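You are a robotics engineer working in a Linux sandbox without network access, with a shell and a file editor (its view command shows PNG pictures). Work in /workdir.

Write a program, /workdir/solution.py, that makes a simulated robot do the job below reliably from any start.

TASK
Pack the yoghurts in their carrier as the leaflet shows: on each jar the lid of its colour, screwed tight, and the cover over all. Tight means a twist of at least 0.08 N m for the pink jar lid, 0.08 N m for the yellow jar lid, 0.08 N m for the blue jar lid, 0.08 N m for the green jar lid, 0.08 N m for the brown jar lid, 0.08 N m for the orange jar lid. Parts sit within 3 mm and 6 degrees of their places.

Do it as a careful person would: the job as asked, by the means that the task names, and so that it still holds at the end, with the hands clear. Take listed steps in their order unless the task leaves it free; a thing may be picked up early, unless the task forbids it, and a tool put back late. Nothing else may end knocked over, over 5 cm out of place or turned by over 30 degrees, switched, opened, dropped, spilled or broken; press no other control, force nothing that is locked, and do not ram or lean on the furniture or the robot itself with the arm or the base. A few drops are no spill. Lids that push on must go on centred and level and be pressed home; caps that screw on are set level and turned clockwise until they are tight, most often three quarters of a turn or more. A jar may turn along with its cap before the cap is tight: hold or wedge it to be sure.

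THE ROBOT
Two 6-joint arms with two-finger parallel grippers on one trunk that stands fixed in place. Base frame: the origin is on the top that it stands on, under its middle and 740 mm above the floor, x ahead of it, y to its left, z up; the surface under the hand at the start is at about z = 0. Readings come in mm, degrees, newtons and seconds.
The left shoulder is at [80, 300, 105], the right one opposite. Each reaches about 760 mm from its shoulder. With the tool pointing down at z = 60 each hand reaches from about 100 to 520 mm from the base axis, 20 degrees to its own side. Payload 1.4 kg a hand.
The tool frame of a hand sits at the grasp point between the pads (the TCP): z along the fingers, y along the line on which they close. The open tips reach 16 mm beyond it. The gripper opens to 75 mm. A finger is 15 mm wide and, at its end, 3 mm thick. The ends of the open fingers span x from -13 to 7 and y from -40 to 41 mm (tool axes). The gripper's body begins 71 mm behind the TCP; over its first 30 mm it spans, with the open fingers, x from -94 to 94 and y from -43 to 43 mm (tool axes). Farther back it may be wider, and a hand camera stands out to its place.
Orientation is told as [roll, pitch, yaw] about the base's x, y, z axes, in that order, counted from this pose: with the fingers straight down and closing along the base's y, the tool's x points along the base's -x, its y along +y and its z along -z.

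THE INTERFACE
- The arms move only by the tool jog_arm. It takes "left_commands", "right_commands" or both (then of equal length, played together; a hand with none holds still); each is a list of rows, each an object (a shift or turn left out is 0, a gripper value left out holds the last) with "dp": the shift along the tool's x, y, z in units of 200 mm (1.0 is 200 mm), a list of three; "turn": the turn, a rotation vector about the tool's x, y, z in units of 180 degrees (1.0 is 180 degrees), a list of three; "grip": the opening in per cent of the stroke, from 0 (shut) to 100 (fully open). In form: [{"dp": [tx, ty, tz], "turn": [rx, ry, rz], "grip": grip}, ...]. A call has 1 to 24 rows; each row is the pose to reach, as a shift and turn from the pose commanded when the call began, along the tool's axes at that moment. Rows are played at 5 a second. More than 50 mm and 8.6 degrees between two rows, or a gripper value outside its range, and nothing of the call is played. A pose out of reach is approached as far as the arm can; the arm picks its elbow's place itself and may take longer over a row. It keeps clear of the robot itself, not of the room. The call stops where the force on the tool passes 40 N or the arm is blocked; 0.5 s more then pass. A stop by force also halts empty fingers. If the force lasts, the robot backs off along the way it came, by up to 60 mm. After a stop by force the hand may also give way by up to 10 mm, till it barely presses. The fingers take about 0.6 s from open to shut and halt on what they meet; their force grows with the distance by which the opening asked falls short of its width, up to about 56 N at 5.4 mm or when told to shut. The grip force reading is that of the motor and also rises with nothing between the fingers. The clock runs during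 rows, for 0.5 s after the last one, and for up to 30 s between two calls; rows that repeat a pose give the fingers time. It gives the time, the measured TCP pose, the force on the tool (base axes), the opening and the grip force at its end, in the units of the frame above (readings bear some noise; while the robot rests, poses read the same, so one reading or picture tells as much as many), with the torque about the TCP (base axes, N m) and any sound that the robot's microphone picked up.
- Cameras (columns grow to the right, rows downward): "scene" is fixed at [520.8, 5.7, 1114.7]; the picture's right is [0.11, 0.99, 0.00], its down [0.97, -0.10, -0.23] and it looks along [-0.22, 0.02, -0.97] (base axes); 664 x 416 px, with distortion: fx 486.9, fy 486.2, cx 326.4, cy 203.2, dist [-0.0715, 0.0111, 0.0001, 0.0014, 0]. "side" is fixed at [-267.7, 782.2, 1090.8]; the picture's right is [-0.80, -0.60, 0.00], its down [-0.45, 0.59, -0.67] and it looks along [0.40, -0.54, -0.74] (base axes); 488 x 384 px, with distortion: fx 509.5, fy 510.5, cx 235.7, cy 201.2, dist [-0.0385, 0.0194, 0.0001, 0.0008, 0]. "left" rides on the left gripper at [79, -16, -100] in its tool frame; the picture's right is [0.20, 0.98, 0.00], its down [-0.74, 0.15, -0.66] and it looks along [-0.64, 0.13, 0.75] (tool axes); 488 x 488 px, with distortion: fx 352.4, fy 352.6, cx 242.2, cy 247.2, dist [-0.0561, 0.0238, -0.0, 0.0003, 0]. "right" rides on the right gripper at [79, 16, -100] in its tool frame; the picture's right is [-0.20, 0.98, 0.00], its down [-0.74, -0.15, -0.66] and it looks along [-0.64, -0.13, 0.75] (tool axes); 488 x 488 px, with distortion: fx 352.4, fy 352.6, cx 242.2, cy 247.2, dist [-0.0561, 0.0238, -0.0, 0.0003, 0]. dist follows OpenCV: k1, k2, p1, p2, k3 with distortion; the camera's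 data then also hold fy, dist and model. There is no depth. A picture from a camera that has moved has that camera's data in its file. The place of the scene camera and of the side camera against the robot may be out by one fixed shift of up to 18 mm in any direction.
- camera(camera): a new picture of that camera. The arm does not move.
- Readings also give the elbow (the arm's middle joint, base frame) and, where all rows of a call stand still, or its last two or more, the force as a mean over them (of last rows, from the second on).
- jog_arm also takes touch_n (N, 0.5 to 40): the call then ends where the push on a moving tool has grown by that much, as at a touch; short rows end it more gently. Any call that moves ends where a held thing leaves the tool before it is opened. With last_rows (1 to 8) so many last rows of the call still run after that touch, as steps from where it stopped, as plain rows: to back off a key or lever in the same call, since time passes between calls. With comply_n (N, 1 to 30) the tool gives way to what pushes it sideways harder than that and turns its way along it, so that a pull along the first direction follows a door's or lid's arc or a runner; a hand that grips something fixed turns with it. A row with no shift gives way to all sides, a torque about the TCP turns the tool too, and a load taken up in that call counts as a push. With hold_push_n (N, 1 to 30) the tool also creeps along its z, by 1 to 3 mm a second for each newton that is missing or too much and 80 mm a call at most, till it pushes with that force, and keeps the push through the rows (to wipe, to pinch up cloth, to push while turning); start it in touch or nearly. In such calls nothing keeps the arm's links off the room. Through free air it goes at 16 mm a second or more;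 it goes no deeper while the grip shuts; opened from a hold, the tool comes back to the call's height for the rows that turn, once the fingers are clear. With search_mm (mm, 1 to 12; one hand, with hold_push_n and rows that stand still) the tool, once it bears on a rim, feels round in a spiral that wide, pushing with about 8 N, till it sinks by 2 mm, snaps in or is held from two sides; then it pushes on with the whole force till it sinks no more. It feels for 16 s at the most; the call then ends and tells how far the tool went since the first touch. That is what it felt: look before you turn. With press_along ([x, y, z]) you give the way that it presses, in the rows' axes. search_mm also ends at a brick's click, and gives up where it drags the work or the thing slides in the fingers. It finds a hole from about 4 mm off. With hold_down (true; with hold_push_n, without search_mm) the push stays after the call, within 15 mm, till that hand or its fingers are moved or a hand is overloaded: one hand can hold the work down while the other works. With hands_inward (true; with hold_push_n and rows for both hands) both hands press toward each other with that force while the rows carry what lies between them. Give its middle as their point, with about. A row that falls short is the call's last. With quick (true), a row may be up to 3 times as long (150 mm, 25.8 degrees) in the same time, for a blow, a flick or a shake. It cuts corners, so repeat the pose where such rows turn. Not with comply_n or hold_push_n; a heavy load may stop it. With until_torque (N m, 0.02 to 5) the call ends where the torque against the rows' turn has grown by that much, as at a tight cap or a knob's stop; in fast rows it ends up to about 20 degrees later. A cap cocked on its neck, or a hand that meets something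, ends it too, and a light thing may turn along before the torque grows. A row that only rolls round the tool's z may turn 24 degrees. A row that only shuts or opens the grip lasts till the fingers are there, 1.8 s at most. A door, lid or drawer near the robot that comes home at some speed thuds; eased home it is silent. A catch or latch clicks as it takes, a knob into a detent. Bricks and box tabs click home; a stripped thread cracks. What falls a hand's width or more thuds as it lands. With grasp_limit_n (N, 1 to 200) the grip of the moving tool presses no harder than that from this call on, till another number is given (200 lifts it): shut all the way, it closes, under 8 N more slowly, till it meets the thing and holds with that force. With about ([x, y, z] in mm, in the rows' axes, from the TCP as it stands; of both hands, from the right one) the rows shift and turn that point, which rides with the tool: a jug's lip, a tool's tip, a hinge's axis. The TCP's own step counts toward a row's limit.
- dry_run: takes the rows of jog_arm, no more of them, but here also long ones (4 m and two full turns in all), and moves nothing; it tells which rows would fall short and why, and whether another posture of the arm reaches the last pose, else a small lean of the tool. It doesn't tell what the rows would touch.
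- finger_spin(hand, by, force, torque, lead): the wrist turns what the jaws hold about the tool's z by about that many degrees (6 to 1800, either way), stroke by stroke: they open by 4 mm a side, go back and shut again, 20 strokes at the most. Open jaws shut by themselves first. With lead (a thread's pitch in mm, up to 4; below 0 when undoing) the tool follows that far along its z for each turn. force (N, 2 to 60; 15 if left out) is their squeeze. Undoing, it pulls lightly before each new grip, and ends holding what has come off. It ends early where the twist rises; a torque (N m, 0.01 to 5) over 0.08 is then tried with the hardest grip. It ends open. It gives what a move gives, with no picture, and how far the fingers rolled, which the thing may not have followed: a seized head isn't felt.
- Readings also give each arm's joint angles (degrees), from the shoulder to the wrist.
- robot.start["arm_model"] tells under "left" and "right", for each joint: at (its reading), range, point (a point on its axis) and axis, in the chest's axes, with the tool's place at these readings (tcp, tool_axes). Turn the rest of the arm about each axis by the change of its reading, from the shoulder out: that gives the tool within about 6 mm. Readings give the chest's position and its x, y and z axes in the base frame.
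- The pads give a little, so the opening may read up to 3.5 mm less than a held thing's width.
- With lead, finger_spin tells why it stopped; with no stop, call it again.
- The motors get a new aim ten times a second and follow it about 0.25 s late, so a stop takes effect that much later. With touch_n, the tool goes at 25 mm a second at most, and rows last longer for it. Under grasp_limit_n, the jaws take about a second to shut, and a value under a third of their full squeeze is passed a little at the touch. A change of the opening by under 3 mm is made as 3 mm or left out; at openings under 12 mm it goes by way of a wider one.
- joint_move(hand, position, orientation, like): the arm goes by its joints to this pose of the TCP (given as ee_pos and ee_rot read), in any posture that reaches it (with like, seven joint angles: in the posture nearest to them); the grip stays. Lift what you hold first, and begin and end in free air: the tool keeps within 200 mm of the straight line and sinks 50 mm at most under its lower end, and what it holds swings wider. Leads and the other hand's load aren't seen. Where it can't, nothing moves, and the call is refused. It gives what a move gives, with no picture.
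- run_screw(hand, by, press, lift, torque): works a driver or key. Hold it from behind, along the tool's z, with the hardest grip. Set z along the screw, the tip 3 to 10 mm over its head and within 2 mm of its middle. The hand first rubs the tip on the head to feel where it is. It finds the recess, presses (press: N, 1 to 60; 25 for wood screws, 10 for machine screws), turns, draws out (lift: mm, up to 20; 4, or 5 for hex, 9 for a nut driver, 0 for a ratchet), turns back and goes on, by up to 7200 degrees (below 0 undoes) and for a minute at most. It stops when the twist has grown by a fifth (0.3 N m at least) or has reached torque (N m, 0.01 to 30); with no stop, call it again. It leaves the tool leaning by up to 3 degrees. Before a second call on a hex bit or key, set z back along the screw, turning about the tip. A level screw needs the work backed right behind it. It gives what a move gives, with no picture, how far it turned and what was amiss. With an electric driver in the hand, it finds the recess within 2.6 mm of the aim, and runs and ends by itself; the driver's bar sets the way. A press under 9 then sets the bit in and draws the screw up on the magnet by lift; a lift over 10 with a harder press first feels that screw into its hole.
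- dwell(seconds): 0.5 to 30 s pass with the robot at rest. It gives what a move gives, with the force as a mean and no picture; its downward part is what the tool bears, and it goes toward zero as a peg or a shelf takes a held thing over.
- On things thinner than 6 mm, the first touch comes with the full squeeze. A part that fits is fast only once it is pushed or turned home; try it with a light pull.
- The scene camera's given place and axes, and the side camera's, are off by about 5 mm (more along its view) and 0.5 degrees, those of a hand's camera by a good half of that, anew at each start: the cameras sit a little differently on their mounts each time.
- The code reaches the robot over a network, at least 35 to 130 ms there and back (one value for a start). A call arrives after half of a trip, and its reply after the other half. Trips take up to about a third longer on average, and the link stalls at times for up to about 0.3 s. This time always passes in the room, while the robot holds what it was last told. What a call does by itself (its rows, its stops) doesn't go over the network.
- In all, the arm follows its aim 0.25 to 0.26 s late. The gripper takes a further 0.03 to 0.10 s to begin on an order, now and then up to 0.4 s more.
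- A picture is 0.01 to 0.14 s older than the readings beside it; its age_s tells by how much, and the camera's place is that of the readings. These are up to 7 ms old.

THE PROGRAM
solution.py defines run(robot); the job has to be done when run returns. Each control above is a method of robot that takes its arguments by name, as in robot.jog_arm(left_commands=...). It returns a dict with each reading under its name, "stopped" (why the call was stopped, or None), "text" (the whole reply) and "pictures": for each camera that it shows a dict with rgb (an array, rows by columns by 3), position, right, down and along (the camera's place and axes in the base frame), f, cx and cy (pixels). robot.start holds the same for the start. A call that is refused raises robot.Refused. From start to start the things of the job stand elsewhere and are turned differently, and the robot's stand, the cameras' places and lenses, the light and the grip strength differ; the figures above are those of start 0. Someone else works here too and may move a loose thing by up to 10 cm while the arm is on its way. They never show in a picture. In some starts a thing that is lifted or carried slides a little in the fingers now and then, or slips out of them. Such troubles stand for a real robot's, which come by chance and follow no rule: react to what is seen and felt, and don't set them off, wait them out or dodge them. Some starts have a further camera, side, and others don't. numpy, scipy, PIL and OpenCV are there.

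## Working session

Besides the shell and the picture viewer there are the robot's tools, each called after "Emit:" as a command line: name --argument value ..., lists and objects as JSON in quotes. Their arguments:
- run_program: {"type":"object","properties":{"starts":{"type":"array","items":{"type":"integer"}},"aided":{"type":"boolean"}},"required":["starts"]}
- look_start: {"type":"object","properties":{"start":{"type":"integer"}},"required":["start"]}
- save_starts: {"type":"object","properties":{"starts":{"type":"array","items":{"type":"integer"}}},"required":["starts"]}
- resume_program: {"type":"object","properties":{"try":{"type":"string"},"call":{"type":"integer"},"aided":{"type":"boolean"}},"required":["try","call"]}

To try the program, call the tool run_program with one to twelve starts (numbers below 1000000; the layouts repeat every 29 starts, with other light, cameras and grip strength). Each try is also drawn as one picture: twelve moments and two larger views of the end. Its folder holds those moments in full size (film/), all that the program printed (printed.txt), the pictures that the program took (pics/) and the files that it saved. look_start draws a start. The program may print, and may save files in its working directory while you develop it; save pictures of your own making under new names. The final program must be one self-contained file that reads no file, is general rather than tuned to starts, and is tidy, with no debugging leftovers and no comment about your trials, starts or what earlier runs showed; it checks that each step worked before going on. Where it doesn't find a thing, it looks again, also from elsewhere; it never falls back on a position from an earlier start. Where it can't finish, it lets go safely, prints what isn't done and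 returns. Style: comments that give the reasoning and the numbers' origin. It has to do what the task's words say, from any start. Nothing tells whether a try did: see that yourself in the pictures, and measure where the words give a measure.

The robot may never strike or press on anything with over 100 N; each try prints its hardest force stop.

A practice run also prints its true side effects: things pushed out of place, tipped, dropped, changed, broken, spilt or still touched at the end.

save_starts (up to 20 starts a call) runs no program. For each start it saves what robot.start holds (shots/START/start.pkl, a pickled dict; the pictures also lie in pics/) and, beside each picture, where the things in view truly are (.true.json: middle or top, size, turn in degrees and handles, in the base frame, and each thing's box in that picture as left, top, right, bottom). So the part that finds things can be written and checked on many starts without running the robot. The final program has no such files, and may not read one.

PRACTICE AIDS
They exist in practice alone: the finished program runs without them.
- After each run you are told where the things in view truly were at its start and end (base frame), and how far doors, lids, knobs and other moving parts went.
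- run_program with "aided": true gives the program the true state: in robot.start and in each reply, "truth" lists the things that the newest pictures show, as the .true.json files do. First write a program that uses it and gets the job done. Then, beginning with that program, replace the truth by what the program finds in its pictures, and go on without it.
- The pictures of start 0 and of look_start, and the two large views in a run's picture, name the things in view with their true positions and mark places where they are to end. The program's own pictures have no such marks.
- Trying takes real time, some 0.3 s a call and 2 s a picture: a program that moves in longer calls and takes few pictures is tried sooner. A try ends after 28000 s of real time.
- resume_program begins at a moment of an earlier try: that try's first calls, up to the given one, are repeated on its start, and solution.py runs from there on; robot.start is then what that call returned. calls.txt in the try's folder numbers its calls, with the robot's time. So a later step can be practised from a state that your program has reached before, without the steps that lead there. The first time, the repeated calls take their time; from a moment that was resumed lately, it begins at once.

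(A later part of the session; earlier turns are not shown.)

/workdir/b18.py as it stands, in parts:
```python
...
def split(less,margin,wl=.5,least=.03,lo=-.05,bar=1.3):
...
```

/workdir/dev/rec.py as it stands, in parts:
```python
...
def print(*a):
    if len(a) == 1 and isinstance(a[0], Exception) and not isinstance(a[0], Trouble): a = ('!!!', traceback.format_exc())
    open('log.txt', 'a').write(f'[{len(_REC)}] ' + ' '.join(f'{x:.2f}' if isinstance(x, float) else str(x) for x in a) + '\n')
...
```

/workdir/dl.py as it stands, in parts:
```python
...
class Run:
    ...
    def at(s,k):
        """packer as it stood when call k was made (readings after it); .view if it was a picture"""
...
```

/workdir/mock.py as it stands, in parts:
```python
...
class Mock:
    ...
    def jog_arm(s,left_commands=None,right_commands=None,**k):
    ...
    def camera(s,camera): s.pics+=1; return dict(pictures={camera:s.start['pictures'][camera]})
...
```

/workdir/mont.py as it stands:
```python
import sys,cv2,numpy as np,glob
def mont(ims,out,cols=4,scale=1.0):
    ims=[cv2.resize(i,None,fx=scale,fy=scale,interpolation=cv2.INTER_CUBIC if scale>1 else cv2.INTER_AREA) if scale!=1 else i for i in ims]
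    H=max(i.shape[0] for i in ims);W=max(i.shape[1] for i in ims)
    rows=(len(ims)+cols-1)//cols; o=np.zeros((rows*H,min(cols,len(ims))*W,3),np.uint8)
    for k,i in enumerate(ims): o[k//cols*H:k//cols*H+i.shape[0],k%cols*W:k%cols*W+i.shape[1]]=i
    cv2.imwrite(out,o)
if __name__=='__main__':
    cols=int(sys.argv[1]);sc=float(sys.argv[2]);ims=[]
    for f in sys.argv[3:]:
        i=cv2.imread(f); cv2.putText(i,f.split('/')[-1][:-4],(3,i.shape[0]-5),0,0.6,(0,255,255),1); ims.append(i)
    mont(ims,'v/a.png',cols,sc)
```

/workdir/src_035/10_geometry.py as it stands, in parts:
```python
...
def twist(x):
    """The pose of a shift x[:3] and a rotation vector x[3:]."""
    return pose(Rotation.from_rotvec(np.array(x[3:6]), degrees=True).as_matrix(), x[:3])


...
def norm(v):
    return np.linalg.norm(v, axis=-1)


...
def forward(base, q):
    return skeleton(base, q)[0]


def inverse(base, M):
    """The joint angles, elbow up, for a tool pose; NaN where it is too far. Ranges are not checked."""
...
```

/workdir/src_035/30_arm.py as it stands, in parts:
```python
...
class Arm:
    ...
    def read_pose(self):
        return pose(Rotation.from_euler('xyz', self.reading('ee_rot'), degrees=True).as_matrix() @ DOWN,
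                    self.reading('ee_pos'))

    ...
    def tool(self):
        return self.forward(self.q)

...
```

```bash
cd /workdir && python3 - <<'EOF'
from dl import *
r=Run('035_start457')
for k in (398,399,400,401,402,526,527,528,529,530):
    e=r.rec[k]; rp=e.get('reply',{})
    print(k,e['control'],e.get('tag'),{a:(len(b) if isinstance(b,list) else b) for a,b in e['kw'].items()})
    print('    ',rp.get('stopped'),[ (n,rp.get('right_'+n)) for n in ('ee_pos','ee_rot','ft_force','joint angles','elbow')])
for k in (399,527,528): print(k, r.rec[k]['reply']['text'][:1200])
EOF
```

```text
398 camera /pack/fetch/take {'camera': 'right'}
     None [('ee_pos', None), ('ee_rot', None), ('ft_force', None), ('joint angles', None), ('elbow', None)]
399 jog_arm /pack/approach {'right_commands': 21}
     stopped in row 21 (right hand): the arm was blocked; the commanded pose is now the measured one [('ee_pos', [311.9, -133.4, 108.9]), ('ee_rot', [11.7, -35.6, 82.9]), ('ft_force', [-1.9, 0.3, -2.9]), ('joint angles', [20.5, 4.0, 0.0, 106.1, 63.9, 53.2, -64.2]), ('elbow', [95.8, -287.1, 367.9])]
400 jog_arm /pack/back_off {'right_commands': 2, 'grasp_limit_n': 15.0}
     None [('ee_pos', [290.0, -140.2, 105.3]), ('ee_rot', [17.9, -33.0, 79.2]), ('ft_force', [-6.6, -3.4, -3.5]), ('joint angles', [20.6, 4.0, 0.0, 107.0, 68.4, 53.0, -63.7]), ('elbow', [96.0, -286.1, 367.9])]
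401 jog_arm /pack/back_off {'right_commands': 7}
     None [('ee_pos', [297.3, -138.2, 150.9]), ('ee_rot', [15.6, -33.8, 80.6]), ('ft_force', [-1.0, -0.5, -1.0]), ('joint angles', [20.6, 3.6, 0.0, 97.1, 76.9, 53.2, -63.9]), ('elbow', [93.9, -287.0, 368.9])]
402 jog_arm /pack/approach {'right_commands': 3}
     None [('ee_pos', [330.0, -121.2, 135.1]), ('ee_rot', [6.8, -39.2, 86.3]), ('ft_force', [-0.4, 0.6, 1.6]), ('joint angles', [20.7, 4.1, 0.0, 100.8, 64.1, 51.6, -64.2]), ('elbow', [96.3, -286.0, 367.8])]
526 joint_move /pack/fetch/locate {'hand': 'left', 'position': 3, 'orientation': 3}
     None [('ee_pos', [153.9, -296.8, 196.8]), ('ee_rot', [1.0, -33.7, -0.2]), ('ft_force', [-0.2, 0.2, -0.4]), ('joint angles', [0.6, -54.5, 0.0, 118.0, 82.9, 89.4, 0.6]), ('elbow', [-135.0, -301.9, 258.0])]
527 jog_arm /pack/fetch/locate {'right_commands': 10}
     stopped in row 10 (right hand): the arm was blocked (arm near the robot's body); the commanded pose is now the measured one [('ee_pos', [154.3, -327.4, 147.7]), ('ee_rot', [-11.3, -13.3, 46.4]), ('ft_force', [0.1, -1.0, -0.5]), ('joint angles', [-0.8, -48.1, 0.0, 127.1, 83.8, 88.1, -45.7]), ('elbow', [-116.9, -297.1, 281.0])]
528 jog_arm /pack/fetch/locate {'right_commands': 3}
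     None [('ee_pos', [154.0, -326.9, 146.5]), ('ee_rot', [-11.3, -10.5, 44.5]), ('ft_force', [-0.3, -2.9, 0.9]), ('joint angles', [4.0, -46.2, 0.0, 126.9, 84.0, 91.9, -39.7]), ('elbow', [-109.9, -311.8, 288.0])]
529 jog_arm /pack/fetch/locate {'right_commands': 11}
     None [('ee_pos', [150.6, -297.9, 195.9]), ('ee_rot', [0.6, -33.1, -0.4]), ('ft_force', [0.2, -2.7, 0.7]), ('joint angles', [1.3, -54.8, 0.0, 118.0, 83.6, 90.3, 1.4]), ('elbow', [-135.8, -304.1, 257.0])]
530 joint_move /pack/fetch/locate {'hand': 'right', 'position': 3, 'orientation': 3}
     None [('ee_pos', [150.8, -297.7, 195.9]), ('ee_rot', [0.6, -33.2, -0.4]), ('ft_force', [-0.6, 0.5, -0.1]), ('joint angles', [1.5, -54.8, 0.0, 118.0, 83.6, 90.4, 1.5]), ('elbow', [-136.0, -304.9, 257.1])]
399 time: 815.9
left_ee_pos: [186.5, 303.8, 215.1]
left_ee_rot: [1.4, -41.9, 1.0]
left_ft_force: [0.4, -0.7, 0.1]
left_wrist_torque: [0.02, 0.0, -0.02]
left_gripper_width: 74.8
left_grasp_force: 0.0
left_joint angles: [1.8, -54.0, 0.0, 117.5, 74.7, 93.2, 2.1]
left_elbow: [-133.8, 306.3, 260.0]
right_ee_pos: [311.9, -133.4, 108.9]
right_ee_rot: [11.7, -35.6, 82.9]
right_ft_force: [-1.9, 0.3, -2.9]
right_wrist_torque: [-0.01, 0.01, 0.02]
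right_gripper_width: 47.6
right_grasp_force: 14.3
right_joint angles: [20.5, 4.0, 0.0, 106.1, 63.9, 53.2, -64.2]
right_elbow: [95.8, -287.1, 367.9]
right joints allow a turn about the tool's z of: [190.0, -50.0]
chest position: [-0.2, 0.1, 105.1]
chest axes: [[1.0, 0.0, 0.0], [0.0, 1.0, 0.0], [0.0, 0.0, 1.0]]
stops so far: 1
stopped in row 21 (right hand): the arm was blocked; the commanded pose is now the measured one
527 time: 1053.3
left_ee_pos: [187.2, 304.7, 217.8]
left_ee_rot: [1.6, -42.5, 1.6]
left_ft_force: [0.6, -0.6, 0.1]
left_wrist_torque: [0.0, -0.04, 0.02]
left_gripper_width: 66.0
left_grasp_force: 0.0
left_joint angles: [2.7, -54.0, 0.0, 117.1, 74.5, 94.5, 3.1]
left_elbow: [-133.0, 308.9, 259.9]
right_ee_pos: [154.3, -327.4, 147.7]
right_ee_rot: [-11.3, -13.3, 46.4]
right_ft_force: [0.1, -1.0, -0.5]
right_wrist_torque: [0.01, 0.01, 0.02]
right_gripper_width: 75.0
right_grasp_force: 0.0
right_joint angles: [-0.8, -48.1, 0.0, 127.1, 83.8, 88.1, -45.7]
right_elbow: [-116.9, -297.1, 281.0]
right joints allow a turn about the tool's z of: [140.0, -40.0]
chest position: [-0.2, 0.1, 105.1]
chest axes: [[1.0, 0.0, 0.0], [0.0, 1.0, 0.0], [0.0, 0.0, 1.0]]
stops so far: 2
stopped in row 10 (right hand): the arm was blocked (arm near the robot's body); the commanded pose is now the measured one
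528 time: 1054.4
left_ee_pos: [187.2, 304.7, 217.8]
left_ee_rot: [1.6, -42.5, 1.6]
left_ft_force: [0.6, -0.1, 0.6]
left_wrist_torque: [0.0, -0.02, 0.01]
left_gripper_width: 66.0
left_grasp_force: 0.0
left_joint angles: [2.7, -54.0, 0.0, 117.1, 74.6, 94.5, 3.1]
left_elbow: [-133.0, 308.9, 259.9]
right_ee_pos: [154.0, -326.9, 146.5]
right_ee_rot: [-11.3, -10.5, 44.5]
right_ft_force: [-0.3, -2.9, 0.9]
right_wrist_torque: [0.01, -0.02, 0.02]
right_gripper_width: 75.0
right_grasp_force: 0.1
right_joint angles: [4.0, -46.2, 0.0, 126.9, 84.0, 91.9, -39.7]
right_elbow: [-109.9, -311.8, 288.0]
right hand out of reach, approached as far as the arm can: row 2 (row 2: the arm would meet the robot's body; short by 5.0 mm and 4.0 degrees)
right joints allow a turn about the tool's z of: [110.0, 0.0]
chest position: [-0.2, 0.1, 105.1]
chest axes: [[1.0, 0.0, 0.0], [0.0, 1.0, 0.0], [0.0, 0.0, 1.0]]
stops so far: 2
```

```bash
cd /workdir && cat src/30_arm.py
```

```text
# ---------------------------------------------------------------- driving an arm

PARKED = np.array([0., -55., 118., 75., 0., 0.])                # folded back over the arm's own base
STRAIGHTEST = FOREARM_BEND + 16                                 # a straighter elbow could tip over


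class Trouble(Exception):
    """A step did not go as planned."""


def rocking(degrees):
    """Offsets from the aim for all joints. Each lasts two rows, as the motors follow a quarter second late."""
    return np.outer(np.repeat(degrees, 2), [.7, 1, 1, 1, 1, 1])


class Link:
    """The robot and its latest readings."""

    def __init__(self, robot):
        self.robot, self.readings = robot, dict(robot.start)

    def call(self, control, **arguments):
        try:
            reply = getattr(self.robot, control)(**arguments)
        except self.robot.Refused as refusal:
            raise Trouble(f'{control} was refused: {refusal}')
        self.readings.update(reply)
        return reply


class Arm:
    """One arm. Its true joint angles q are the read ones plus offsets, and its true base lies a little off the told
    one. Both are found by looking at the carrier."""

    def __init__(self, link, name):
        self.link, self.name, self.side = link, name, 1 if name == 'left' else -1
        self.base = self.told_base = np.array([60., 300. * self.side, 105.])
        self.offsets = np.zeros(6)
        self.mount = np.zeros(6)                # how the camera truly sits, against its told place in the tool frame
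        self.white = np.zeros(3)                # the log of the colour in which that camera shows white
        self.aim = self.read_pose()             # the pose commanded last; rows count from it
        self.aim_known = False
        self.first_q = self.q
        self.landmark = None                    # the carrier's pose as this arm's camera has been finding it
        self.held, self.grip = None, None       # the thing in the hand, and its pose in the tool frame

    def reading(self, key):
        return self.link.readings[f'{self.name}_{key}']

    def read_pose(self):
        return pose(Rotation.from_euler('xyz', self.reading('ee_rot'), degrees=True).as_matrix() @ DOWN,
                    self.reading('ee_pos'))

    @property
    def q(self):
        return inverse(self.told_base, self.read_pose()) + self.offsets

    @property
    def tool(self):
        return self.forward(self.q)

    @property
    def width(self):
        return self.reading('gripper_width')

    def forward(self, q):
        return forward(self.base, q)

    def solve(self, M):
        return inverse(self.base, M)

    def limits(self):
        """The ranges, less two degrees, as both the readings and the true angles have to keep to them."""
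        low, high = JOINT_MIN + np.maximum(self.offsets, 0) + 2, JOINT_MAX + np.minimum(self.offsets, 0) - 2
        low[2] = STRAIGHTEST
        return low, high

    def clamp(self, q):
        """What the elbow has to bend more, its neighbours give back by halves, so that the tool only falls short."""
        low, high = self.limits()
        return np.clip(q + np.maximum(STRAIGHTEST - q[..., 2:3], 0) * [0, -.49, 1, -.51, 0, 0], low + .1, high - .1)

    def slack(self, q):
        """Degrees left to the nearest end of a range; negative where there is no solution."""
        low, high = self.limits()
        return np.nan_to_num(np.minimum(q - low, high - q).min(-1), nan=-1)

    def pedestal(self):
        x, y, _ = self.base
        return [Prism(shift(x, y, 82), (48, 48, 82), 48), block((x - 46, y - 110, 0), (x + 46, y + 110, 20))]

    def load(self):
        """Balls round what the hand holds, in the tool frame."""
        return place_balls(self.grip, BALLS[self.held.kind]) if self.held else None

    @property
    def parked(self):
        return abs(self.q - PARKED).max() < 6

    @property
    def holds_squarely(self):
        """The pads give, so that a held thing reads up to 3.5 mm narrower than it is."""
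        half = COVER_BAR.half if self.has_cover else SHAPES[self.held.kind][0].half
        return -4.5 < self.width - 2 * half[np.argmax(abs(self.held.side_held(self.grip)))] < 2.5

    @property
    def has_cover(self):
        return self.held is not None and self.held.kind == 'cover'

    def idle_postures(self):
        """Where the arm is while the other one works. With the cover it stays to be looked at, and then sinks."""
        if not self.has_cover:
            return [PARKED]
        return [q for q in self.solve(shift(z=[0, -40, -80]) @ self.tool) if np.isfinite(q).all()]

    def trunk(self, q):
        _, shoulder, elbow, wrist, _, _ = skeleton(self.base, q)
        return self.pedestal() + [rod(shoulder, elbow, 45), rod(elbow, wrist, 45)]

    def prisms(self, q, berth=0):
        tool, _, _, _, hub, ahead = skeleton(self.base, q)
        hand = [rod(hub, hub + 75 * ahead, 38), Prism(tool @ shift(5, 0, -145), (105, 60, 85), 30),
                Prism(tool @ shift(-22, 0, -22), (34, self.width / 2 + 20, 40), 10)]
        return self.trunk(q) + [Prism(part.at, part.half + berth, part.radius + berth) for part in hand]

    def load_prisms(self, q):
        return self.held.prisms(self.forward(q) @ self.grip) if self.held else []

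    def commands(self, q, opening):
        steps = [untwist(step) for step in inv(self.aim) @ forward(self.told_base, q - self.offsets)]
        grip = {} if opening is None else {'grip': 100 * opening / FULL_OPENING}
        return {f'{self.name}_commands': [{'dp': (step[:3] / 200).tolist(), 'turn': (step[3:] / 180).tolist(), **grip}
                                          for step in steps]}

    def would_go(self, poses, opening):
        """The robot keeps a margin round itself that only it knows exactly. The rows that lead up to the poses,
        by way of a straighter elbow, don't count."""
        q = self.solve(poses)
        lead = np.linspace(self.q_aim, self.clamp(q[0] - [0, 0, 20, 0, 0, 0]), 10)
        text = self.link.call('dry_run', **self.commands(np.r_[lead, q], opening))['text']
        short = re.search(r'fall short: row [\d, ]*?(\d+) \(', text)
        return not short or int(short[1]) <= len(lead)

    def play(self, q, opening=None, **options):
        """Plays rows given as true joint angles, and tells why they were stopped, if they were."""
        for part in np.array_split(q, -(-len(q) // 24)):
            reply = self.link.call('jog_arm', **self.commands(part, opening), **options)
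            self.aim = forward(self.told_base, part[-1] - self.offsets)
            stopped = reply['stopped'] or ('a row fell short' if 'out of reach' in reply['text'] else None)
            if stopped:
                self.aim, self.aim_known = self.read_pose(), False
                return stopped
        return None

    @property
    def q_aim(self):
        return inverse(self.told_base, self.aim) + self.offsets

    def rows_along(self, corners, step):
        """Rows along a path in joint space, within a row's limits, starting and ending gently."""
        fine = np.concatenate([np.linspace(a, b, 40) for a, b in zip(corners[:-1], corners[1:])])
        tools = self.forward(fine)
        moves = inv(tools[:-1]) @ tools[1:]
        turns = np.degrees(np.arccos(np.clip((np.trace(moves, axis1=1, axis2=2) - 2) / 2, -1, 1)))
        gone = np.r_[0, np.cumsum(np.maximum(norm(moves[:, :3, 3]) / step, turns / 7.5) + 1e-9)]
        count = int(np.ceil(gone[-1]))
        shares = np.cumsum([.5] + [1] * (count - 1) + [.5])
        return np.stack([np.interp(shares / shares[-1] * gone[-1], gone, joint) for joint in fine.T], 1)

    def follow_rows(self, q, opening=None):
        stopped = self.play(q, opening)
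        if stopped:
            raise Trouble(f'the {self.name} arm was stopped: {stopped}')

    def follow(self, corners, step=40., opening=None):
        self.follow_rows(self.rows_along([self.q_aim, *corners], step), opening)

    def straight(self, M, step=15.):
        """Moves the aim along a straight line to a pose."""
        start = self.forward(self.q_aim)
        way = untwist(inv(start) @ M)
        q = self.solve(np.array([start @ twist(way * t) for t in np.linspace(0, 1, 7)[1:]]))
        if np.isnan(q).any():
            raise Trouble(f'a straight move is out of the {self.name} arm\'s reach')
        self.follow(self.clamp(q), step)

    def nudge(self, x=0, y=0, z=0, step=15.):
        self.straight(shift(x, y, z) @ self.forward(self.q_aim), step)

    def aim_for(self, M):
        """The joint angles to aim at for the tool to get to a pose, given how far the soft arm is off its aim."""
        q = self.solve(M)
        if np.isnan(q).any():
            raise Trouble(f'a pose is out of the {self.name} arm\'s reach')
        return self.clamp(q + self.q_aim - self.q)

    def miss(self, M):
        return norm(self.tool[:3, 3] - M[:3, 3])

    def steer(self, M, tolerance=2.):
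        """Takes the tool straight to a pose. Friction leaves it up to 6 mm off its aim, so twice that off the pose
        where a joint turns round. If it stays that far off, it has met something."""
        for most in 14, 9, 9:
            self.straight(self.forward(self.aim_for(M)))
            if self.miss(M) > most:
                raise Trouble(f'the {self.name} hand met something on its way')
            if self.miss(M) < tolerance:
                return

    def settle(self, M):
        """Takes the tool to a pose close by within a millimetre. The joints stick within half a degree of their
        aim, so they are rocked by a little more than that, and then ever less."""
        if self.miss(M) > 9 or norm(untwist(inv(self.tool) @ M)[3:]) > 4:
            self.steer(M, 9)
        for _ in range(3):
            self.follow_rows(self.aim_for(M) + rocking([.85, -.72, .6, -.5, .4, -.3, 0]))
            if self.miss(M) < 1:
                return

    def glide(self, poses):
        """Takes the settled tool slowly through poses close by. Rocked as much as they stick, the joints don't lag."""
        corners = np.array([self.q_aim] + [self.aim_for(M) for M in poses])
        times = np.linspace(0, 22, len(corners))
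        rows = np.stack([np.interp(np.arange(1, 25), times, joint) for joint in corners.T], 1)
        self.follow_rows(rows + rocking([*np.resize([.55, -.55], 11), 0]))

    def set_opening(self, opening, **options):
        stopped = self.link.call('jog_arm', **{f'{self.name}_commands': [{'grip': 100 * opening / FULL_OPENING}] * 2},
                                 **options)['stopped']
        if stopped:
            self.aim, self.aim_known = self.read_pose(), False

    def find_aim(self):
        """Rows count from the commanded pose, which no reading tells after a stop. In free air a move by the
        joints, which takes an absolute pose, makes it known again."""
        if not self.aim_known:
            here = self.read_pose()
            angles = Rotation.from_matrix(here[:3, :3] @ DOWN).as_euler('xyz', degrees=True)
            try:
                self.link.call('joint_move', hand=self.name, position=here[:3, 3].tolist(), orientation=angles.tolist())
            except Trouble:
                return
            self.aim, self.aim_known = here, True
```

```bash
cd /workdir && python3 - <<'EOF'
from dl import *
r=Run('035_start457')
p=r.at(398); a=p.arms[1]
print('before',a.tool[:3,3],a.q,'aim',a.q_aim,'off',a.offsets,a.aim_known)
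rows=r.rec[399]['kw']['right_commands']
for row in rows:
    M=a.aim@twist(np.r_[200*np.array(row['dp']),180*np.array(row['turn'])])
    q=inverse(a.told_base,M); T=a.forward(q+a.offsets)
    print(M[:3,3].round(),q.round(1),'lid',(T@a.grip)[:3,3].round())
for k in 399,400,401,402:
    p=r.at(k); a=p.arms[1]; print(k,(a.q-a.offsets).round(1),'lid',(a.tool@a.grip)[:3,3], [ (t['name'],t['centre']) for t in r.rec[k]['reply'].get('truth') or [] if 'pink' in t['name']], r.rec[k]['reply']['time'])
print(r.rec[397]['reply']['time'])
EOF
sed -n 1,140p src/70_look.py
```

```text
before [ 545.05 -327.77   82.78] [  0.44  57.98  29.36  73.79 -14.17 -18.36] aim [  0.66  57.26  29.86  73.61 -14.19 -18.62] off [ 0.3  -0.13  0.01 -8.37 -1.2  -0.19] True
[ 545. -308.   82.] [  1.8  56.2  30.7  82.4 -13.  -18.4] lid [ 545. -315.   81.]
[ 537. -284.   95.] [  4.8  53.8  32.3  83.1 -13.  -18.4] lid [ 537. -289.   93.]
[ 528. -260.  107.] [  7.8  51.4  33.9  83.9 -13.  -18.3] lid [ 528. -263.  105.]
[ 517. -237.  118.] [ 10.8  49.   35.6  84.7 -13.  -18.3] lid [ 517. -238.  117.]
[ 504. -215.  130.] [ 13.9  46.5  37.3  85.5 -13.  -18.2] lid [ 504. -214.  129.]
[ 493. -201.  136.] [ 15.5  44.2  40.   85.4 -10.9 -14.9] lid [ 492. -199.  134.]
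[ 483. -195.  137.] [15.8 42.1 43.3 84.6 -7.2 -8.9] lid [ 482. -191.  134.]
[ 473. -188.  138.] [16.2 40.  46.7 83.7 -3.4 -2.9] lid [ 471. -184.  135.]
[ 463. -182.  138.] [16.6 37.8 50.1 82.8  0.3  3.1] lid [ 461. -177.  135.]
[ 453. -175.  139.] [16.9 35.7 53.5 82.   4.1  9.1] lid [ 451. -169.  135.]
[ 443. -169.  139.] [17.3 33.6 56.9 81.1  7.8 15.1] lid [ 441. -162.  135.]
[ 433. -162.  140.] [17.7 31.4 60.3 80.3 11.6 21.2] lid [ 430. -155.  136.]
[ 423. -156.  140.] [18.  29.3 63.7 79.4 15.4 27.3] lid [ 420. -147.  136.]
[ 413. -149.  140.] [18.4 27.1 67.2 78.5 19.2 33.3] lid [ 409. -140.  136.]
[ 403. -142.  140.] [18.8 24.9 70.6 77.6 23.1 39.5] lid [ 398. -132.  136.]
[ 392. -135.  141.] [19.2 22.7 74.1 76.8 26.9 45.6] lid [ 387. -124.  137.]
[ 382. -127.  141.] [19.5 20.6 77.5 75.9 30.7 51.8] lid [ 376. -116.  138.]
[ 371. -119.  142.] [19.9 18.4 81.  75.  34.6 58. ] lid [ 365. -107.  139.]
[ 360. -112.  142.] [20.3 16.  84.7 74.  38.4 64.1] lid [352. -99. 140.]
[ 334. -121.  131.] [20.5  7.6 97.7 67.  38.4 64.1] lid [ 326. -108.  130.]
[ 321. -125.  124.] [ 20.5   3.8 103.5  63.8  38.4  64.1] lid [ 314. -112.  123.]
399 [ 20.5   4.  106.1  63.9  36.8  64.2] lid [ 304.8  -112.31  104.65] [('pink yoghurt jar', [323.0, -100.0, 56.0]), ('pink jar lid', [274.0, -124.0, 66.0])] 815.9
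400 [ 20.6   4.  107.1  68.3  37.   63.8] lid [ 281.74 -119.54   97.32] [('pink yoghurt jar', [324.0, -99.0, 57.0]), ('pink jar lid', [279.0, -121.0, 89.0])] 817.0
401 [20.6  3.6 97.  76.9 36.8 63.9] lid [ 289.45 -117.4   144.21] [('pink yoghurt jar', [322.0, -100.0, 56.0]), ('pink jar lid', [294.0, -116.0, 143.0])] 819.0
402 [ 20.6   4.  100.9  64.   38.4  64.2] lid [322.96 -99.43 134.59] [('pink yoghurt jar', [322.0, -100.0, 56.0]), ('pink jar lid', [327.0, -98.0, 134.0])] 820.5
809.0


# ---------------------------------------------------------------- moving about and looking

class Observer:
    """Moves the arms through free air and keeps the room up to date with what their cameras see."""

    def __init__(self, robot):
        self.link, self.room = Link(robot), Room()
        self.arms = self.room.arms = [Arm(self.link, 'left'), Arm(self.link, 'right')]
        self.carrier, self.cover = Thing('carrier'), Thing('cover')
        self.jars = {colour: Thing('jar', colour) for colour in POCKETS}
        self.lids = {colour: Thing('lid', colour) for colour in POCKETS}
        self.room.things = [self.carrier, self.cover, *self.jars.values(), *self.lids.values()]
        self.lens = {}                          # for each arm a view that stands for any taken with open fingers
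        self.sightings, self.watched_from = [], []

    def free_arms(self):
        return [arm for arm in self.arms if not arm.held]

    def shoot(self, arm):
        picture = self.link.call('camera', camera=arm.name)['pictures'][arm.name]
        others = [prism for other in self.arms if other is not arm for prism in other.prisms(other.q)]
        view = View(arm, picture, arm.trunk(arm.q) + others)
        self.notice(view)
        return view

    def travel(self, arm, q, opening=None):
        """Takes an arm to these joint angles, after the other one has made way."""
        for other in self.arms:
            if other is not arm:
                self.park(other)
        self.move(arm, q, opening)

    def move(self, arm, q, opening=None):
        if np.isnan(q).any():
            raise Trouble(f'a pose is out of the {arm.name} arm\'s reach')
        path = route(self.room, arm, arm.clamp(q), max(arm.width, opening or 0))
        if path is None:
            raise Trouble(f'the {arm.name} arm has no free way')
        arm.follow(path[1:], 30. if arm.held else 40., opening)
        arm.find_aim()

    def park(self, arm):
        if not arm.parked and not arm.has_cover:
            self.move(arm, PARKED)

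    def viewpoints(self, arm, targets, distances):
        """Joint angles from which the arm can safely look at one of the targets, with a cost for each."""
        q = arm.solve(np.concatenate([sweet_poses(arm, target, distances) for target in targets]))
        q = q[arm.slack(q) > 1]
        q = q[altitude(arm, q) > SAFE_HEIGHT]
        gap = self.room.clearance(arm, q, FULL_OPENING)
        return q[gap > 14], (crowding(gap, AMPLE) + .3 * crowding(arm.slack(q), 8))[gap > 14]

    def in_sight(self, arm, q, points, ignore=()):
        """For each row of joint angles and each point: whether it would show, and the way from it to the camera."""
        lens = self.lens[arm]
        tool, shoulder, elbow = skeleton(arm.base, q)[:3]
        camera = tool @ lens.eye
        roomy = lens.cached('roomy', lambda: cv2.erode(lens.free, np.ones((21, 21))))
        shows = sample(roomy, lens.pixels(carry(inv(camera), points))) > .5
        way = camera[:, None, :3, 3] - points
        row, point = np.nonzero(shows)
        steps = np.minimum([20, 40, 65, 95, 130, 170, 220, 280], norm(way[row, point])[:, None])
        probes = points[point, None] + unit(way[row, point])[:, None] * steps[..., None]
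        offset, upper = probes - shoulder[row, None], unit(elbow - shoulder)[row, None]
        along = np.clip((offset * upper).sum(-1, keepdims=True), 0, UPPER_ARM)
        balls = np.concatenate([probes, np.zeros(probes.shape[:-1] + (1,))], -1)
        clear = gaps(balls, self.room.obstacles(arm, ignore) + arm.pedestal()) > 6
        shows[row, point] = (clear & (norm(offset - along * upper) > 55)).all(1)
        return shows, way

    def look_from(self, arm, q, cost):
        """A view from the cheapest of these joint angles that the arm can get to."""
        for k in np.argsort(cost)[:4]:
            try:
                self.travel(arm, q[k], FULL_OPENING)
            except Trouble as trouble:
                print(trouble)
                continue
            return self.shoot(arm)
        return None

    def wake(self):
        """The hands start just over the things, so they first rise."""
        for arm in self.arms:
            self.lens[arm] = self.shoot(arm)
            arm.follow([arm.q + [0, -14, 0, 0, 0, 0]], opening=FULL_OPENING)
            arm.find_aim()

    def note_carrier(self, view, search=True):
        at = see_carrier(view, self.carrier.at, search=search) if view else None
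        if at is not None:
            self.sightings.append((view, inv(view.at) @ at))
            self.carrier.at = at
        return at is not None

    def recalibrate(self, views=()):
        self.carrier.at = calibrate(self.arms, self.sightings)
        for arm in self.arms:
            arm.landmark = self.carrier.at
        for view in (*self.lens.values(), *views):
            view.update()

    def find_carrier(self, arm):
        for x, y in (360, 30), (470, 60), (340, -130), (340, 190), (240, 20), (480, -150), (480, 220):
            q, cost = self.viewpoints(arm, [(x, y, 48)], (320, 380))
            slant = angle_between(arm.forward(q)[:, :3, 3] - (x, y, 48), UP)
            if self.note_carrier(self.look_from(arm, q, cost + (slant / 25) ** 2 + (norm(q - arm.q) / 150) ** 2)):
                return True
        return False

    def calibrate_on_carrier(self):
        """Views of the carrier with the wrist turned every way tell the joints' offsets from the camera's."""
        views = []
        for arm in self.arms:
            if self.carrier.at is None and not self.find_carrier(arm):
                continue
            for lean, roll, distance, slant in ((0, 0, 300, 36), (0, 85, 230, 24), (35, 30, 220, 45),
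                                                (0, 0, 220, 60), (-35, -30, 220, 45), (0, -85, 230, 24)):
                top = carry(self.carrier.at, CARRIER_TOP * UP[None])
                q, cost = self.viewpoints(arm, top, (200, 230, 260, 300, 360))
                way = (arm.forward(q) @ told_eye(arm.side))[:, :3, 3] - top
                cost += (((q[:, 4] - lean) / 14) ** 2 + ((q[:, 5] - roll) / 30) ** 2 +
                         ((norm(way) - distance) / 60) ** 2 + ((angle_between(way, UP) - slant) / 20) ** 2)
                views.append(self.look_from(arm, q, cost))
                if not self.note_carrier(views[-1]):
                    self.find_carrier(arm)
        if len(self.sightings) < 4:
            raise Trouble('the carrier was not found')
        views = [view for view in views if view]
        self.recalibrate(views)
        return views

    def sweep(self, cells, looks=1.6, earlier=()):
        """Takes a few views in which each of the cells shows about so many times, and yields them one by one."""
        def worth(arm, q):
            shows, way = self.in_sight(arm, q, cells)
            slant = np.interp(angle_between(way, UP), (10, 28, 48, 68), (.4, 1, 1, 0))      # bands show from the side
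```

```bash
cd /workdir && grep -H "!! stopped" runs/0[23]*/log.txt | grep -v "held thing left" | cut -c1-190; grep -H "was stopped" runs/03*/printed.txt | grep -v "held thing left" | cut -c1-190; python3 - <<'EOF'
from dl import *
r=Run('035_start457')
for k in 397,398,399,400,401,402: print(k,r.rec[k]['control'],list(r.rec[k]['pics']),[q.get('age_s') for q in r.rec[k]['pics'].values()])
EOF
sed -n 395,405p runs/035_start457/calls.txt | cut -c1-250; ls runs/035_start457 runs/035_start457/film; ls runs/035_start457/pics | wc -l
```

```text
runs/022_start51/log.txt:[654] !! stopped stopped in row 11 (right hand): the arm was blocked (forearm on something outside); the commanded pose is now the measured one
runs/022_start51/log.txt:[773] !! stopped stopped in row 16 (right hand): the force on the tool passed its limit at 40 N (the readings are from after the stop); the commanded pose is now the
runs/024_start109/log.txt:[459] !! stopped stopped in row 8 (right hand): the arm was blocked; the commanded pose is now the measured one
runs/032_start299/log.txt:[382] !! stopped stopped in row 1 (left hand): the force on the tool passed its limit at 40 N (the readings are from after the stop); the commanded pose is now the 
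runs/035_start457/log.txt:[400] !! stopped stopped in row 21 (right hand): the arm was blocked; the commanded pose is now the measured one
runs/035_start457/log.txt:[528] !! stopped stopped in row 10 (right hand): the arm was blocked (arm near the robot's body); the commanded pose is now the measured one
runs/033_start409/printed.txt:the right arm was stopped: a row fell short
runs/033_start409/printed.txt:the right arm was stopped: a row fell short
runs/033_start414/printed.txt:the right arm was stopped: a row fell short
runs/033_start414/printed.txt:the right arm was stopped: a row fell short
397 jog_arm [] []
398 camera ['right'] [0.101]
399 jog_arm [] []
400 jog_arm [] []
401 jog_arm [] []
402 jog_arm [] []
395 806.1 s jog_arm
396 807.6 s jog_arm
397 809.0 s jog_arm
398 809.2 s camera
399 815.9 s jog_arm
400 817.0 s jog_arm
401 819.0 s jog_arm
402 820.5 s jog_arm
403 821.4 s joint_move
404 821.5 s camera
405 823.2 s jog_arm
runs/035_start457:
calls.txt
film
film.png
log.txt
pics
printed.txt
rec.pkl
solution.py

runs/035_start457/film:
00_0s.png
01_40s.png
02_113s.png
03_161s.png
04_256s.png
05_365s.png
06_568s.png
07_781s.png
08_972s.png
09_1139s.png
10_1414s.png
11_1639s.png
370
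```

```bash
cd /workdir && ls runs/035_start457/pics | sed -n 150,215p | tr '\n' ' '; echo; python3 - <<'EOF'
from dl import *
import glob
print(glob.glob('/workdir/runs/024_start109/*'))
r=Run('024_start109')
k=458
for j in range(k-2,k+4):
    e=r.rec[j]; rp=e.get('reply',{})
    print(j,e['control'],e.get('tag'),{a:(len(b) if isinstance(b,list) else b) for a,b in e['kw'].items()},rp.get('time'))
    print('    ',rp.get('stopped'),[ (rp.get('right_'+n)) for n in ('ee_pos','ee_rot','ft_force','joint angles')], [(t['name'],t['centre']) for t in rp.get('truth') or [] if 'lid' in t['name']][:6])
EOF
```

```text
215_left.png 217_left.json 217_left.png 223_left.json 223_left.png 230_left.json 230_left.png 233_right.json 233_right.png 235_right.json 235_right.png 237_right.json 237_right.png 246_right.json 246_right.png 248_right.json 248_right.png 254_right.json 254_right.png 261_right.json 261_right.png 265_left.json 265_left.png 269_left.json 269_left.png 271_left.json 271_left.png 278_left.json 278_left.png 280_left.json 280_left.png 285_left.json 285_left.png 292_left.json 292_left.png 295_right.json 295_right.png 297_right.json 297_right.png 299_right.json 299_right.png 306_right.json 306_right.png 309_right.json 309_right.png 313_right.json 313_right.png 319_right.json 319_right.png 323_left.json 323_left.png 326_left.json 326_left.png 330_left.json 330_left.png 337_left.json 337_left.png 340_left.json 340_left.png 346_left.json 346_left.png 350_left.json 350_left.png 356_left.json 356_left.png 359_right.json 
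['/workdir/runs/024_start109/log.txt', '/workdir/runs/024_start109/film', '/workdir/runs/024_start109/calls.txt', '/workdir/runs/024_start109/solution.py', '/workdir/runs/024_start109/rec.pkl', '/workdir/runs/024_start109/printed.txt', '/workdir/runs/024_start109/pics', '/workdir/runs/024_start109/film.png']
456 jog_arm /pack/review/locate {'right_commands': 4} 910.3
     None [[501.9, -316.5, 127.6], [-2.0, -19.9, -22.6], [4.4, 0.5, 1.7], [-0.7, 31.6, 0.0, 63.2, 67.4, 99.2, 20.8]] [('pink jar lid', [559.0, -335.0, 15.0]), ('yellow jar lid', [270.0, -436.0, 16.0]), ('blue jar lid', [192.0, -318.0, 16.0]), ('green jar lid', [401.0, -231.0, 20.0]), ('brown jar lid', [355.0, -430.0, 18.0]), ('orange jar lid', [219.0, 35.0, 20.0])]
457 camera /pack/review/locate {'camera': 'right'} None
     None [None, None, None, None] [('pink jar lid', [559.0, -335.0, 15.0]), ('yellow jar lid', [270.0, -436.0, 16.0]), ('blue jar lid', [192.0, -318.0, 16.0]), ('green jar lid', [401.0, -231.0, 20.0]), ('brown jar lid', [355.0, -430.0, 18.0]), ('orange jar lid', [219.0, 35.0, 20.0])]
458 jog_arm /pack/review/locate {'right_commands': 8} 913.4
     stopped in row 8 (right hand): the arm was blocked; the commanded pose is now the measured one [[474.6, -362.2, 91.8], [6.9, -30.4, 13.0], [-4.2, 2.0, -2.4], [-13.8, 18.7, 0.0, 92.2, 44.4, 70.5, -24.4]] [('pink jar lid', [559.0, -335.0, 15.0]), ('yellow jar lid', [270.0, -436.0, 16.0]), ('blue jar lid', [192.0, -318.0, 16.0]), ('green jar lid', [401.0, -231.0, 20.0]), ('brown jar lid', [355.0, -430.0, 18.0]), ('orange jar lid', [219.0, 35.0, 20.0])]
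459 jog_arm /pack/review/locate {'right_commands': 14} 916.8
     None [[523.1, -346.3, 143.1], [-24.4, 0.0, 90.5], [-5.0, 0.9, -2.3], [-0.4, 20.2, 0.0, 81.5, 53.8, 89.6, -90.8]] [('pink jar lid', [559.0, -335.0, 15.0]), ('yellow jar lid', [270.0, -436.0, 16.0]), ('blue jar lid', [192.0, -318.0, 16.0]), ('green jar lid', [401.0, -231.0, 20.0]), ('brown jar lid', [355.0, -430.0, 18.0]), ('orange jar lid', [219.0, 35.0, 20.0])]
460 joint_move /pack/review/locate {'hand': 'right', 'position': 3, 'orientation': 3} 917.6
     None [[523.0, -346.4, 143.3], [-24.5, 0.0, 90.5], [-0.6, -0.1, -0.1], [-0.4, 20.2, 0.0, 81.6, 53.8, 89.6, -90.8]] [('pink jar lid', [559.0, -335.0, 15.0]), ('yellow jar lid', [270.0, -436.0, 16.0]), ('blue jar lid', [192.0, -318.0, 16.0]), ('green jar lid', [401.0, -231.0, 20.0]), ('brown jar lid', [355.0, -430.0, 18.0]), ('orange jar lid', [219.0, 35.0, 20.0])]
461 camera /pack/review/locate {'camera': 'right'} None
     None [None, None, None, None] [('pink jar lid', [559.0, -335.0, 15.0]), ('yellow jar lid', [270.0, -436.0, 16.0]), ('blue jar lid', [192.0, -318.0, 16.0]), ('green jar lid', [401.0, -231.0, 20.0]), ('brown jar lid', [355.0, -430.0, 18.0]), ('orange jar lid', [219.0, 35.0, 20.0])]
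```

```bash
cd /workdir && python3 - <<'EOF'
from dl import *
r=Run('024_start109')
p=r.at(457); a=p.arms[1]
print('before',a.tool[:3,3],a.q,'aim',a.q_aim-a.offsets,'off',a.offsets,a.aim_known)
rows=r.rec[458]['kw']['right_commands']
for row in rows:
    M=a.aim@twist(np.r_[200*np.array(row['dp']),180*np.array(row['turn'])])
    q=inverse(a.told_base,M); T=a.forward(q+a.offsets)
    print(M[:3,3].round(),q.round(1),T[:3,3].round())
p=r.at(458); a=p.arms[1]; print((a.q-a.offsets).round(1),a.read_pose()[:3,3])
# statistics: how far the arm is off its aim at the end of each free move, by run
import glob
for d in sorted(glob.glob('/workdir/runs/035_start*')):
    r=Run(d); out=[]
    for k,e in enumerate(r.rec[:-1]):
        if e['control']!='jog_arm' or 'reply' not in e: continue
        for h in 'left','right':
            if h+'_commands' in e['kw']:
                aim=r.rec[k+1]['state']['arms'][h]['aim']; rows=e['kw'][h+'_commands']
                aim=e['state']['arms'][h]['aim']@twist(np.r_[200*np.array(rows[-1].get('dp',[0,0,0])),180*np.array(rows[-1].get('turn',[0,0,0]))])
                off=np.array(e['reply'][h+'_ee_pos'])-aim[:3,3]
                out.append((norm(off),k,h,off.round(),e['tag'].split('/')[-1]))
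    out.sort(key=lambda x:-x[0]); print(d[-3:],[(round(x[0]),x[1],x[2][0],x[4]) for x in out[:8]])
EOF
```

```text
before [ 498.3 -319.1  140.4] [ -0.57  31.58  63.22  59.15 -10.35 -20.97] aim [ -0.99  30.97  63.87  68.21  -8.94 -20.36] off [ 0.14 -0.01  0.04 -8.23 -1.19 -0.17] True
[ 500. -320.  128.] [ -1.5  30.5  64.7  66.2  -7.4 -18.1] [ 496. -323.  141.]
[ 495. -328.  130.] [ -3.9  27.4  69.3  62.7  -2.3 -10. ] [ 491. -333.  144.]
[ 490. -337.  131.] [-6.2 24.4 73.7 59.3  2.7 -2.1] [ 486. -343.  146.]
[ 485. -345.  133.] [-8.4 21.5 78.1 56.   7.6  5.5] [ 480. -352.  149.]
[ 481. -353.  135.] [-10.6  18.6  82.3  52.7  12.3  13. ] [ 475. -361.  152.]
[ 477. -360.  137.] [-12.8  15.8  86.5  49.5  17.   20.3] [ 470. -369.  155.]
[ 480. -365.  124.] [-14.   16.4  88.9  46.6  19.7  24.5] [ 473. -375.  142.]
[ 486. -366.  106.] [-14.   19.1  88.9  45.2  19.7  24.5] [ 479. -376.  123.]
[-13.8  18.7  92.2  44.4  19.5  24.4] [ 474.6 -362.2   91.8]
435 [(16, 95, 'l', 'set_down'), (15, 145, 'r', 'line_up'), (14, 199, 'r', 'take'), (14, 209, 'r', 'line_up'), (13, 152, 'r', 'sink'), (13, 150, 'r', 'line_up'), (13, 211, 'r', 'line_up'), (13, 144, 'r', 'line_up')]
436 [(17, 191, 'r', 'line_up'), (15, 192, 'r', 'line_up'), (14, 274, 'r', 'line_up'), (14, 194, 'r', 'line_up'), (13, 129, 'r', 'take'), (13, 196, 'r', 'sink'), (12, 128, 'r', 'take'), (12, 190, 'r', 'approach')]
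437 [(18, 197, 'r', 'line_up'), (18, 200, 'r', 'line_up'), (17, 194, 'r', 'approach'), (17, 202, 'r', 'sink'), (16, 167, 'r', 'take'), (14, 199, 'r', 'line_up'), (14, 198, 'r', 'line_up'), (13, 196, 'r', 'approach')]
445 [(143, 305, 'l', 'approach'), (18, 283, 'r', 'feel_round'), (18, 278, 'r', 'line_up'), (18, 271, 'r', 'take'), (17, 270, 'r', 'take'), (16, 168, 'r', 'line_up'), (15, 284, 'r', 'feel_round'), (15, 200, 'l', 'set_down')]
447 [(16, 212, 'r', 'line_up'), (16, 179, 'r', 'take'), (15, 184, 'r', 'line_up'), (15, 209, 'r', 'approach'), (14, 157, 'r', 'line_up'), (14, 154, 'r', 'approach'), (13, 186, 'r', 'line_up'), (13, 189, 'r', 'sink')]
448 [(16, 118, 'r', 'line_up'), (16, 122, 'r', 'sink'), (15, 115, 'r', 'approach'), (15, 220, 'r', 'line_up'), (14, 120, 'r', 'line_up'), (14, 119, 'r', 'line_up'), (14, 273, 'r', 'line_up'), (13, 225, 'r', 'sink')]
452 [(22, 283, 'r', 'line_up'), (21, 341, 'r', 'line_up'), (20, 345, 'r', 'feel_round'), (20, 294, 'r', 'line_up'), (20, 290, 'r', 'approach'), (20, 339, 'r', 'line_up'), (19, 340, 'r', 'line_up'), (19, 113, 'r', 'feel_round')]
457 [(23, 400, 'r', 'back_off'), (19, 399, 'r', 'approach'), (17, 331, 'r', 'take'), (16, 396, 'r', 'take'), (16, 527, 'r', 'locate'), (15, 402, 'r', 'approach'), (15, 356, 'r', 'approach'), (15, 209, 'r', 'take')]
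458 [(23, 345, 'r', 'set_down'), (16, 368, 'r', 'line_up'), (16, 338, 'r', 'take'), (15, 255, 'r', 'line_up'), (15, 256, 'r', 'line_up'), (15, 225, 'r', 'feel_round'), (14, 280, 'r', 'line_up'), (14, 281, 'r', 'line_up')]
462 [(20, 27, 'r', 'calibrate_on_carrier'), (19, 327, 'r', 'take'), (18, 228, 'r', 'feel_round'), (18, 328, 'r', 'take'), (17, 222, 'r', 'line_up'), (17, 337, 'r', 'set_down'), (17, 361, 'r', 'line_up'), (16, 362, 'r', 'line_up')]
```

```bash
cd /workdir && python3 - <<'EOF'
from dl import *
r=Run('035_start457')
rows=r.rec[399]['kw']['right_commands']
open('/workdir/solution.py','w').write(f'''
rows={rows!r}
def show(tag,rp):
    T={{t['name']:t for t in rp.get('truth') or []}}
    print(tag,rp.get('time'),rp.get('stopped'),rp.get('right_ee_pos'),rp.get('right_joint angles'),rp.get('right_ft_force'),[(n,T[n]['centre'],T[n]['tilt']) for n in ('pink jar lid','pink yoghurt jar') if n in T],list(rp.get('pictures') or ()))
def run(robot):
    show('play',robot.jog_arm(right_commands=rows))
    for k in range(10): show('cam',robot.camera(camera='scene'))
    for k in range(3): show('dwell',robot.dwell(seconds=.5))
''')
EOF
```

```text
(no output)
```

Emit:
resume_program --try "035_start457" --call 398 --aided true

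```text
start 457: the program ran to its end; ended at 819 s after 14 calls; force stops 0; side effects: yog pink lid is still touched; yog pink jar does not stay where it was left; picture: runs/036_start457/film.png
truly, at the start (base frame, mm): yoghurt carrier middle [362.0, -24.0, 30.0], turned -90.0 degrees; pink yoghurt jar middle [179.0, 328.0, 44.0], turned 49.0 degrees; yellow yoghurt jar middle [499.0, -257.0, 50.0], turned 43.0 degrees; blue yoghurt jar middle [157.0, 175.0, 38.0], turned 129.0 degrees; green yoghurt jar middle [445.0, -408.0, 50.0], turned -2.0 degrees; brown yoghurt jar middle [283.0, 316.0, 50.0], turned -89.0 degrees; orange yoghurt jar middle [582.0, -66.0, 32.0], turned 140.0 degrees; carrier cover middle [450.0, 350.0, 54.0], turned -178.0 degrees; pink jar lid middle [559.0, -335.0, 15.0], turned 1.0 degrees; yellow jar lid middle [270.0, -436.0, 16.0], turned -1.0 degrees; blue jar lid middle [192.0, -318.0, 16.0], turned 71.0 degrees; green jar lid middle [401.0, -231.0, 20.0], turned 75.0 degrees; brown jar lid middle [355.0, -430.0, 18.0], turned -81.0 degrees; orange jar lid middle [219.0, 35.0, 20.0], turned 63.0 degrees; jar board middle [372.0, -24.0, 6.0], turned -90.0 degrees; carton leaflet middle [703.0, -243.0, 133.0], turned -90.0 degrees
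truly, at the end (base frame, mm): yoghurt carrier middle [362.0, -24.0, 30.0], turned -90.0 degrees; pink yoghurt jar middle [324.0, -98.0, 58.0], turned 180.0 degrees; yellow yoghurt jar middle [323.0, -24.0, 56.0], turned 0.0 degrees; blue yoghurt jar middle [323.0, 51.0, 56.0], turned 90.0 degrees; green yoghurt jar middle [401.0, -101.0, 56.0], turned 0.0 degrees; brown yoghurt jar middle [403.0, -25.0, 56.0], turned 90.0 degrees; orange yoghurt jar middle [403.0, 53.0, 56.0], turned 180.0 degrees; carrier cover middle [450.0, 350.0, 54.0], turned -178.0 degrees; pink jar lid middle [287.0, -112.0, 103.0], turned 109.0 degrees; yellow jar lid middle [270.0, -436.0, 16.0], turned -1.0 degrees; blue jar lid middle [192.0, -318.0, 16.0], turned 71.0 degrees; green jar lid middle [401.0, -231.0, 20.0], turned 75.0 degrees; brown jar lid middle [355.0, -430.0, 18.0], turned -81.0 degrees; orange jar lid middle [219.0, 35.0, 20.0], turned 63.0 degrees; jar board middle [372.0, -24.0, 6.0], turned -90.0 degrees; carton leaflet middle [705.0, -243.0, 133.0], turned -91.0 degrees
play 814.0 None [321.1, -129.4, 118.1] [20.5, 3.8, 0.0, 104.3, 63.3, 53.1, -63.7] [2.2, 1.2, 0.6] [('pink jar lid', [272.0, -126.0, 63.0], 9), ('pink yoghurt jar', [321.0, -99.0, 56.0], 0)] []
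cam None None None None None [('pink jar lid', [272.0, -124.0, 63.0], 9), ('pink yoghurt jar', [321.0, -99.0, 56.0], 0)] ['scene']
cam None None None None None [('pink jar lid', [273.0, -124.0, 65.0], 9), ('pink yoghurt jar', [322.0, -99.0, 55.0], 0)] ['scene']
cam None None None None None [('pink jar lid', [274.0, -123.0, 68.0], 9), ('pink yoghurt jar', [323.0, -99.0, 56.0], 1)] ['scene']
cam None None None None None [('pink jar lid', [275.0, -122.0, 71.0], 9), ('pink yoghurt jar', [323.0, -99.0, 56.0], 3)] ['scene']
cam None None None None None [('pink jar lid', [277.0, -121.0, 75.0], 9), ('pink yoghurt jar', [324.0, -99.0, 57.0], 5)] ['scene']
cam None None None None None [('pink jar lid', [277.0, -120.0, 79.0], 9), ('pink yoghurt jar', [324.0, -99.0, 57.0], 5)] ['scene']
cam None None None None None [('pink jar lid', [277.0, -119.0, 82.0], 10), ('pink yoghurt jar', [324.0, -99.0, 57.0], 5)] ['scene']
cam None None None None None [('pink jar lid', [278.0, -118.0, 86.0], 10), ('pink yoghurt jar', [324.0, -99.0, 57.0], 5)] ['scene']
cam None None None None None [('pink jar lid', [278.0, -117.0, 89.0], 10), ('pink yoghurt jar', [324.0, -99.0, 57.0], 5)] ['scene']
cam None None None None None [('pink jar lid', [286.0, -113.0, 96.0], 8), ('pink yoghurt jar', [324.0, -98.0, 58.0], 6)] ['scene']
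dwell 816.7 None [290.7, -135.0, 111.3] [20.8, 3.8, 0.0, 106.3, 68.3, 51.7, -63.0] [-7.1, -2.0, -4.9] [('pink jar lid', [287.0, -113.0, 103.0], 7), ('pink yoghurt jar', [324.0, -98.0, 58.0], 6)] []
dwell 817.8 None [290.8, -134.9, 111.5] [20.8, 3.8, 0.0, 106.3, 68.4, 51.7, -63.0] [-7.1, -2.3, -3.9] [('pink jar lid', [287.0, -113.0, 103.0], 7), ('pink yoghurt jar', [324.0, -98.0, 58.0], 6)] []
dwell 819.0 None [290.8, -134.8, 111.7] [20.8, 3.8, 0.0, 106.2, 68.4, 51.6, -63.0] [-6.3, -3.4, -4.0] [('pink jar lid', [287.0, -112.0, 103.0], 7), ('pink yoghurt jar', [324.0, -98.0, 58.0], 6)] []
```

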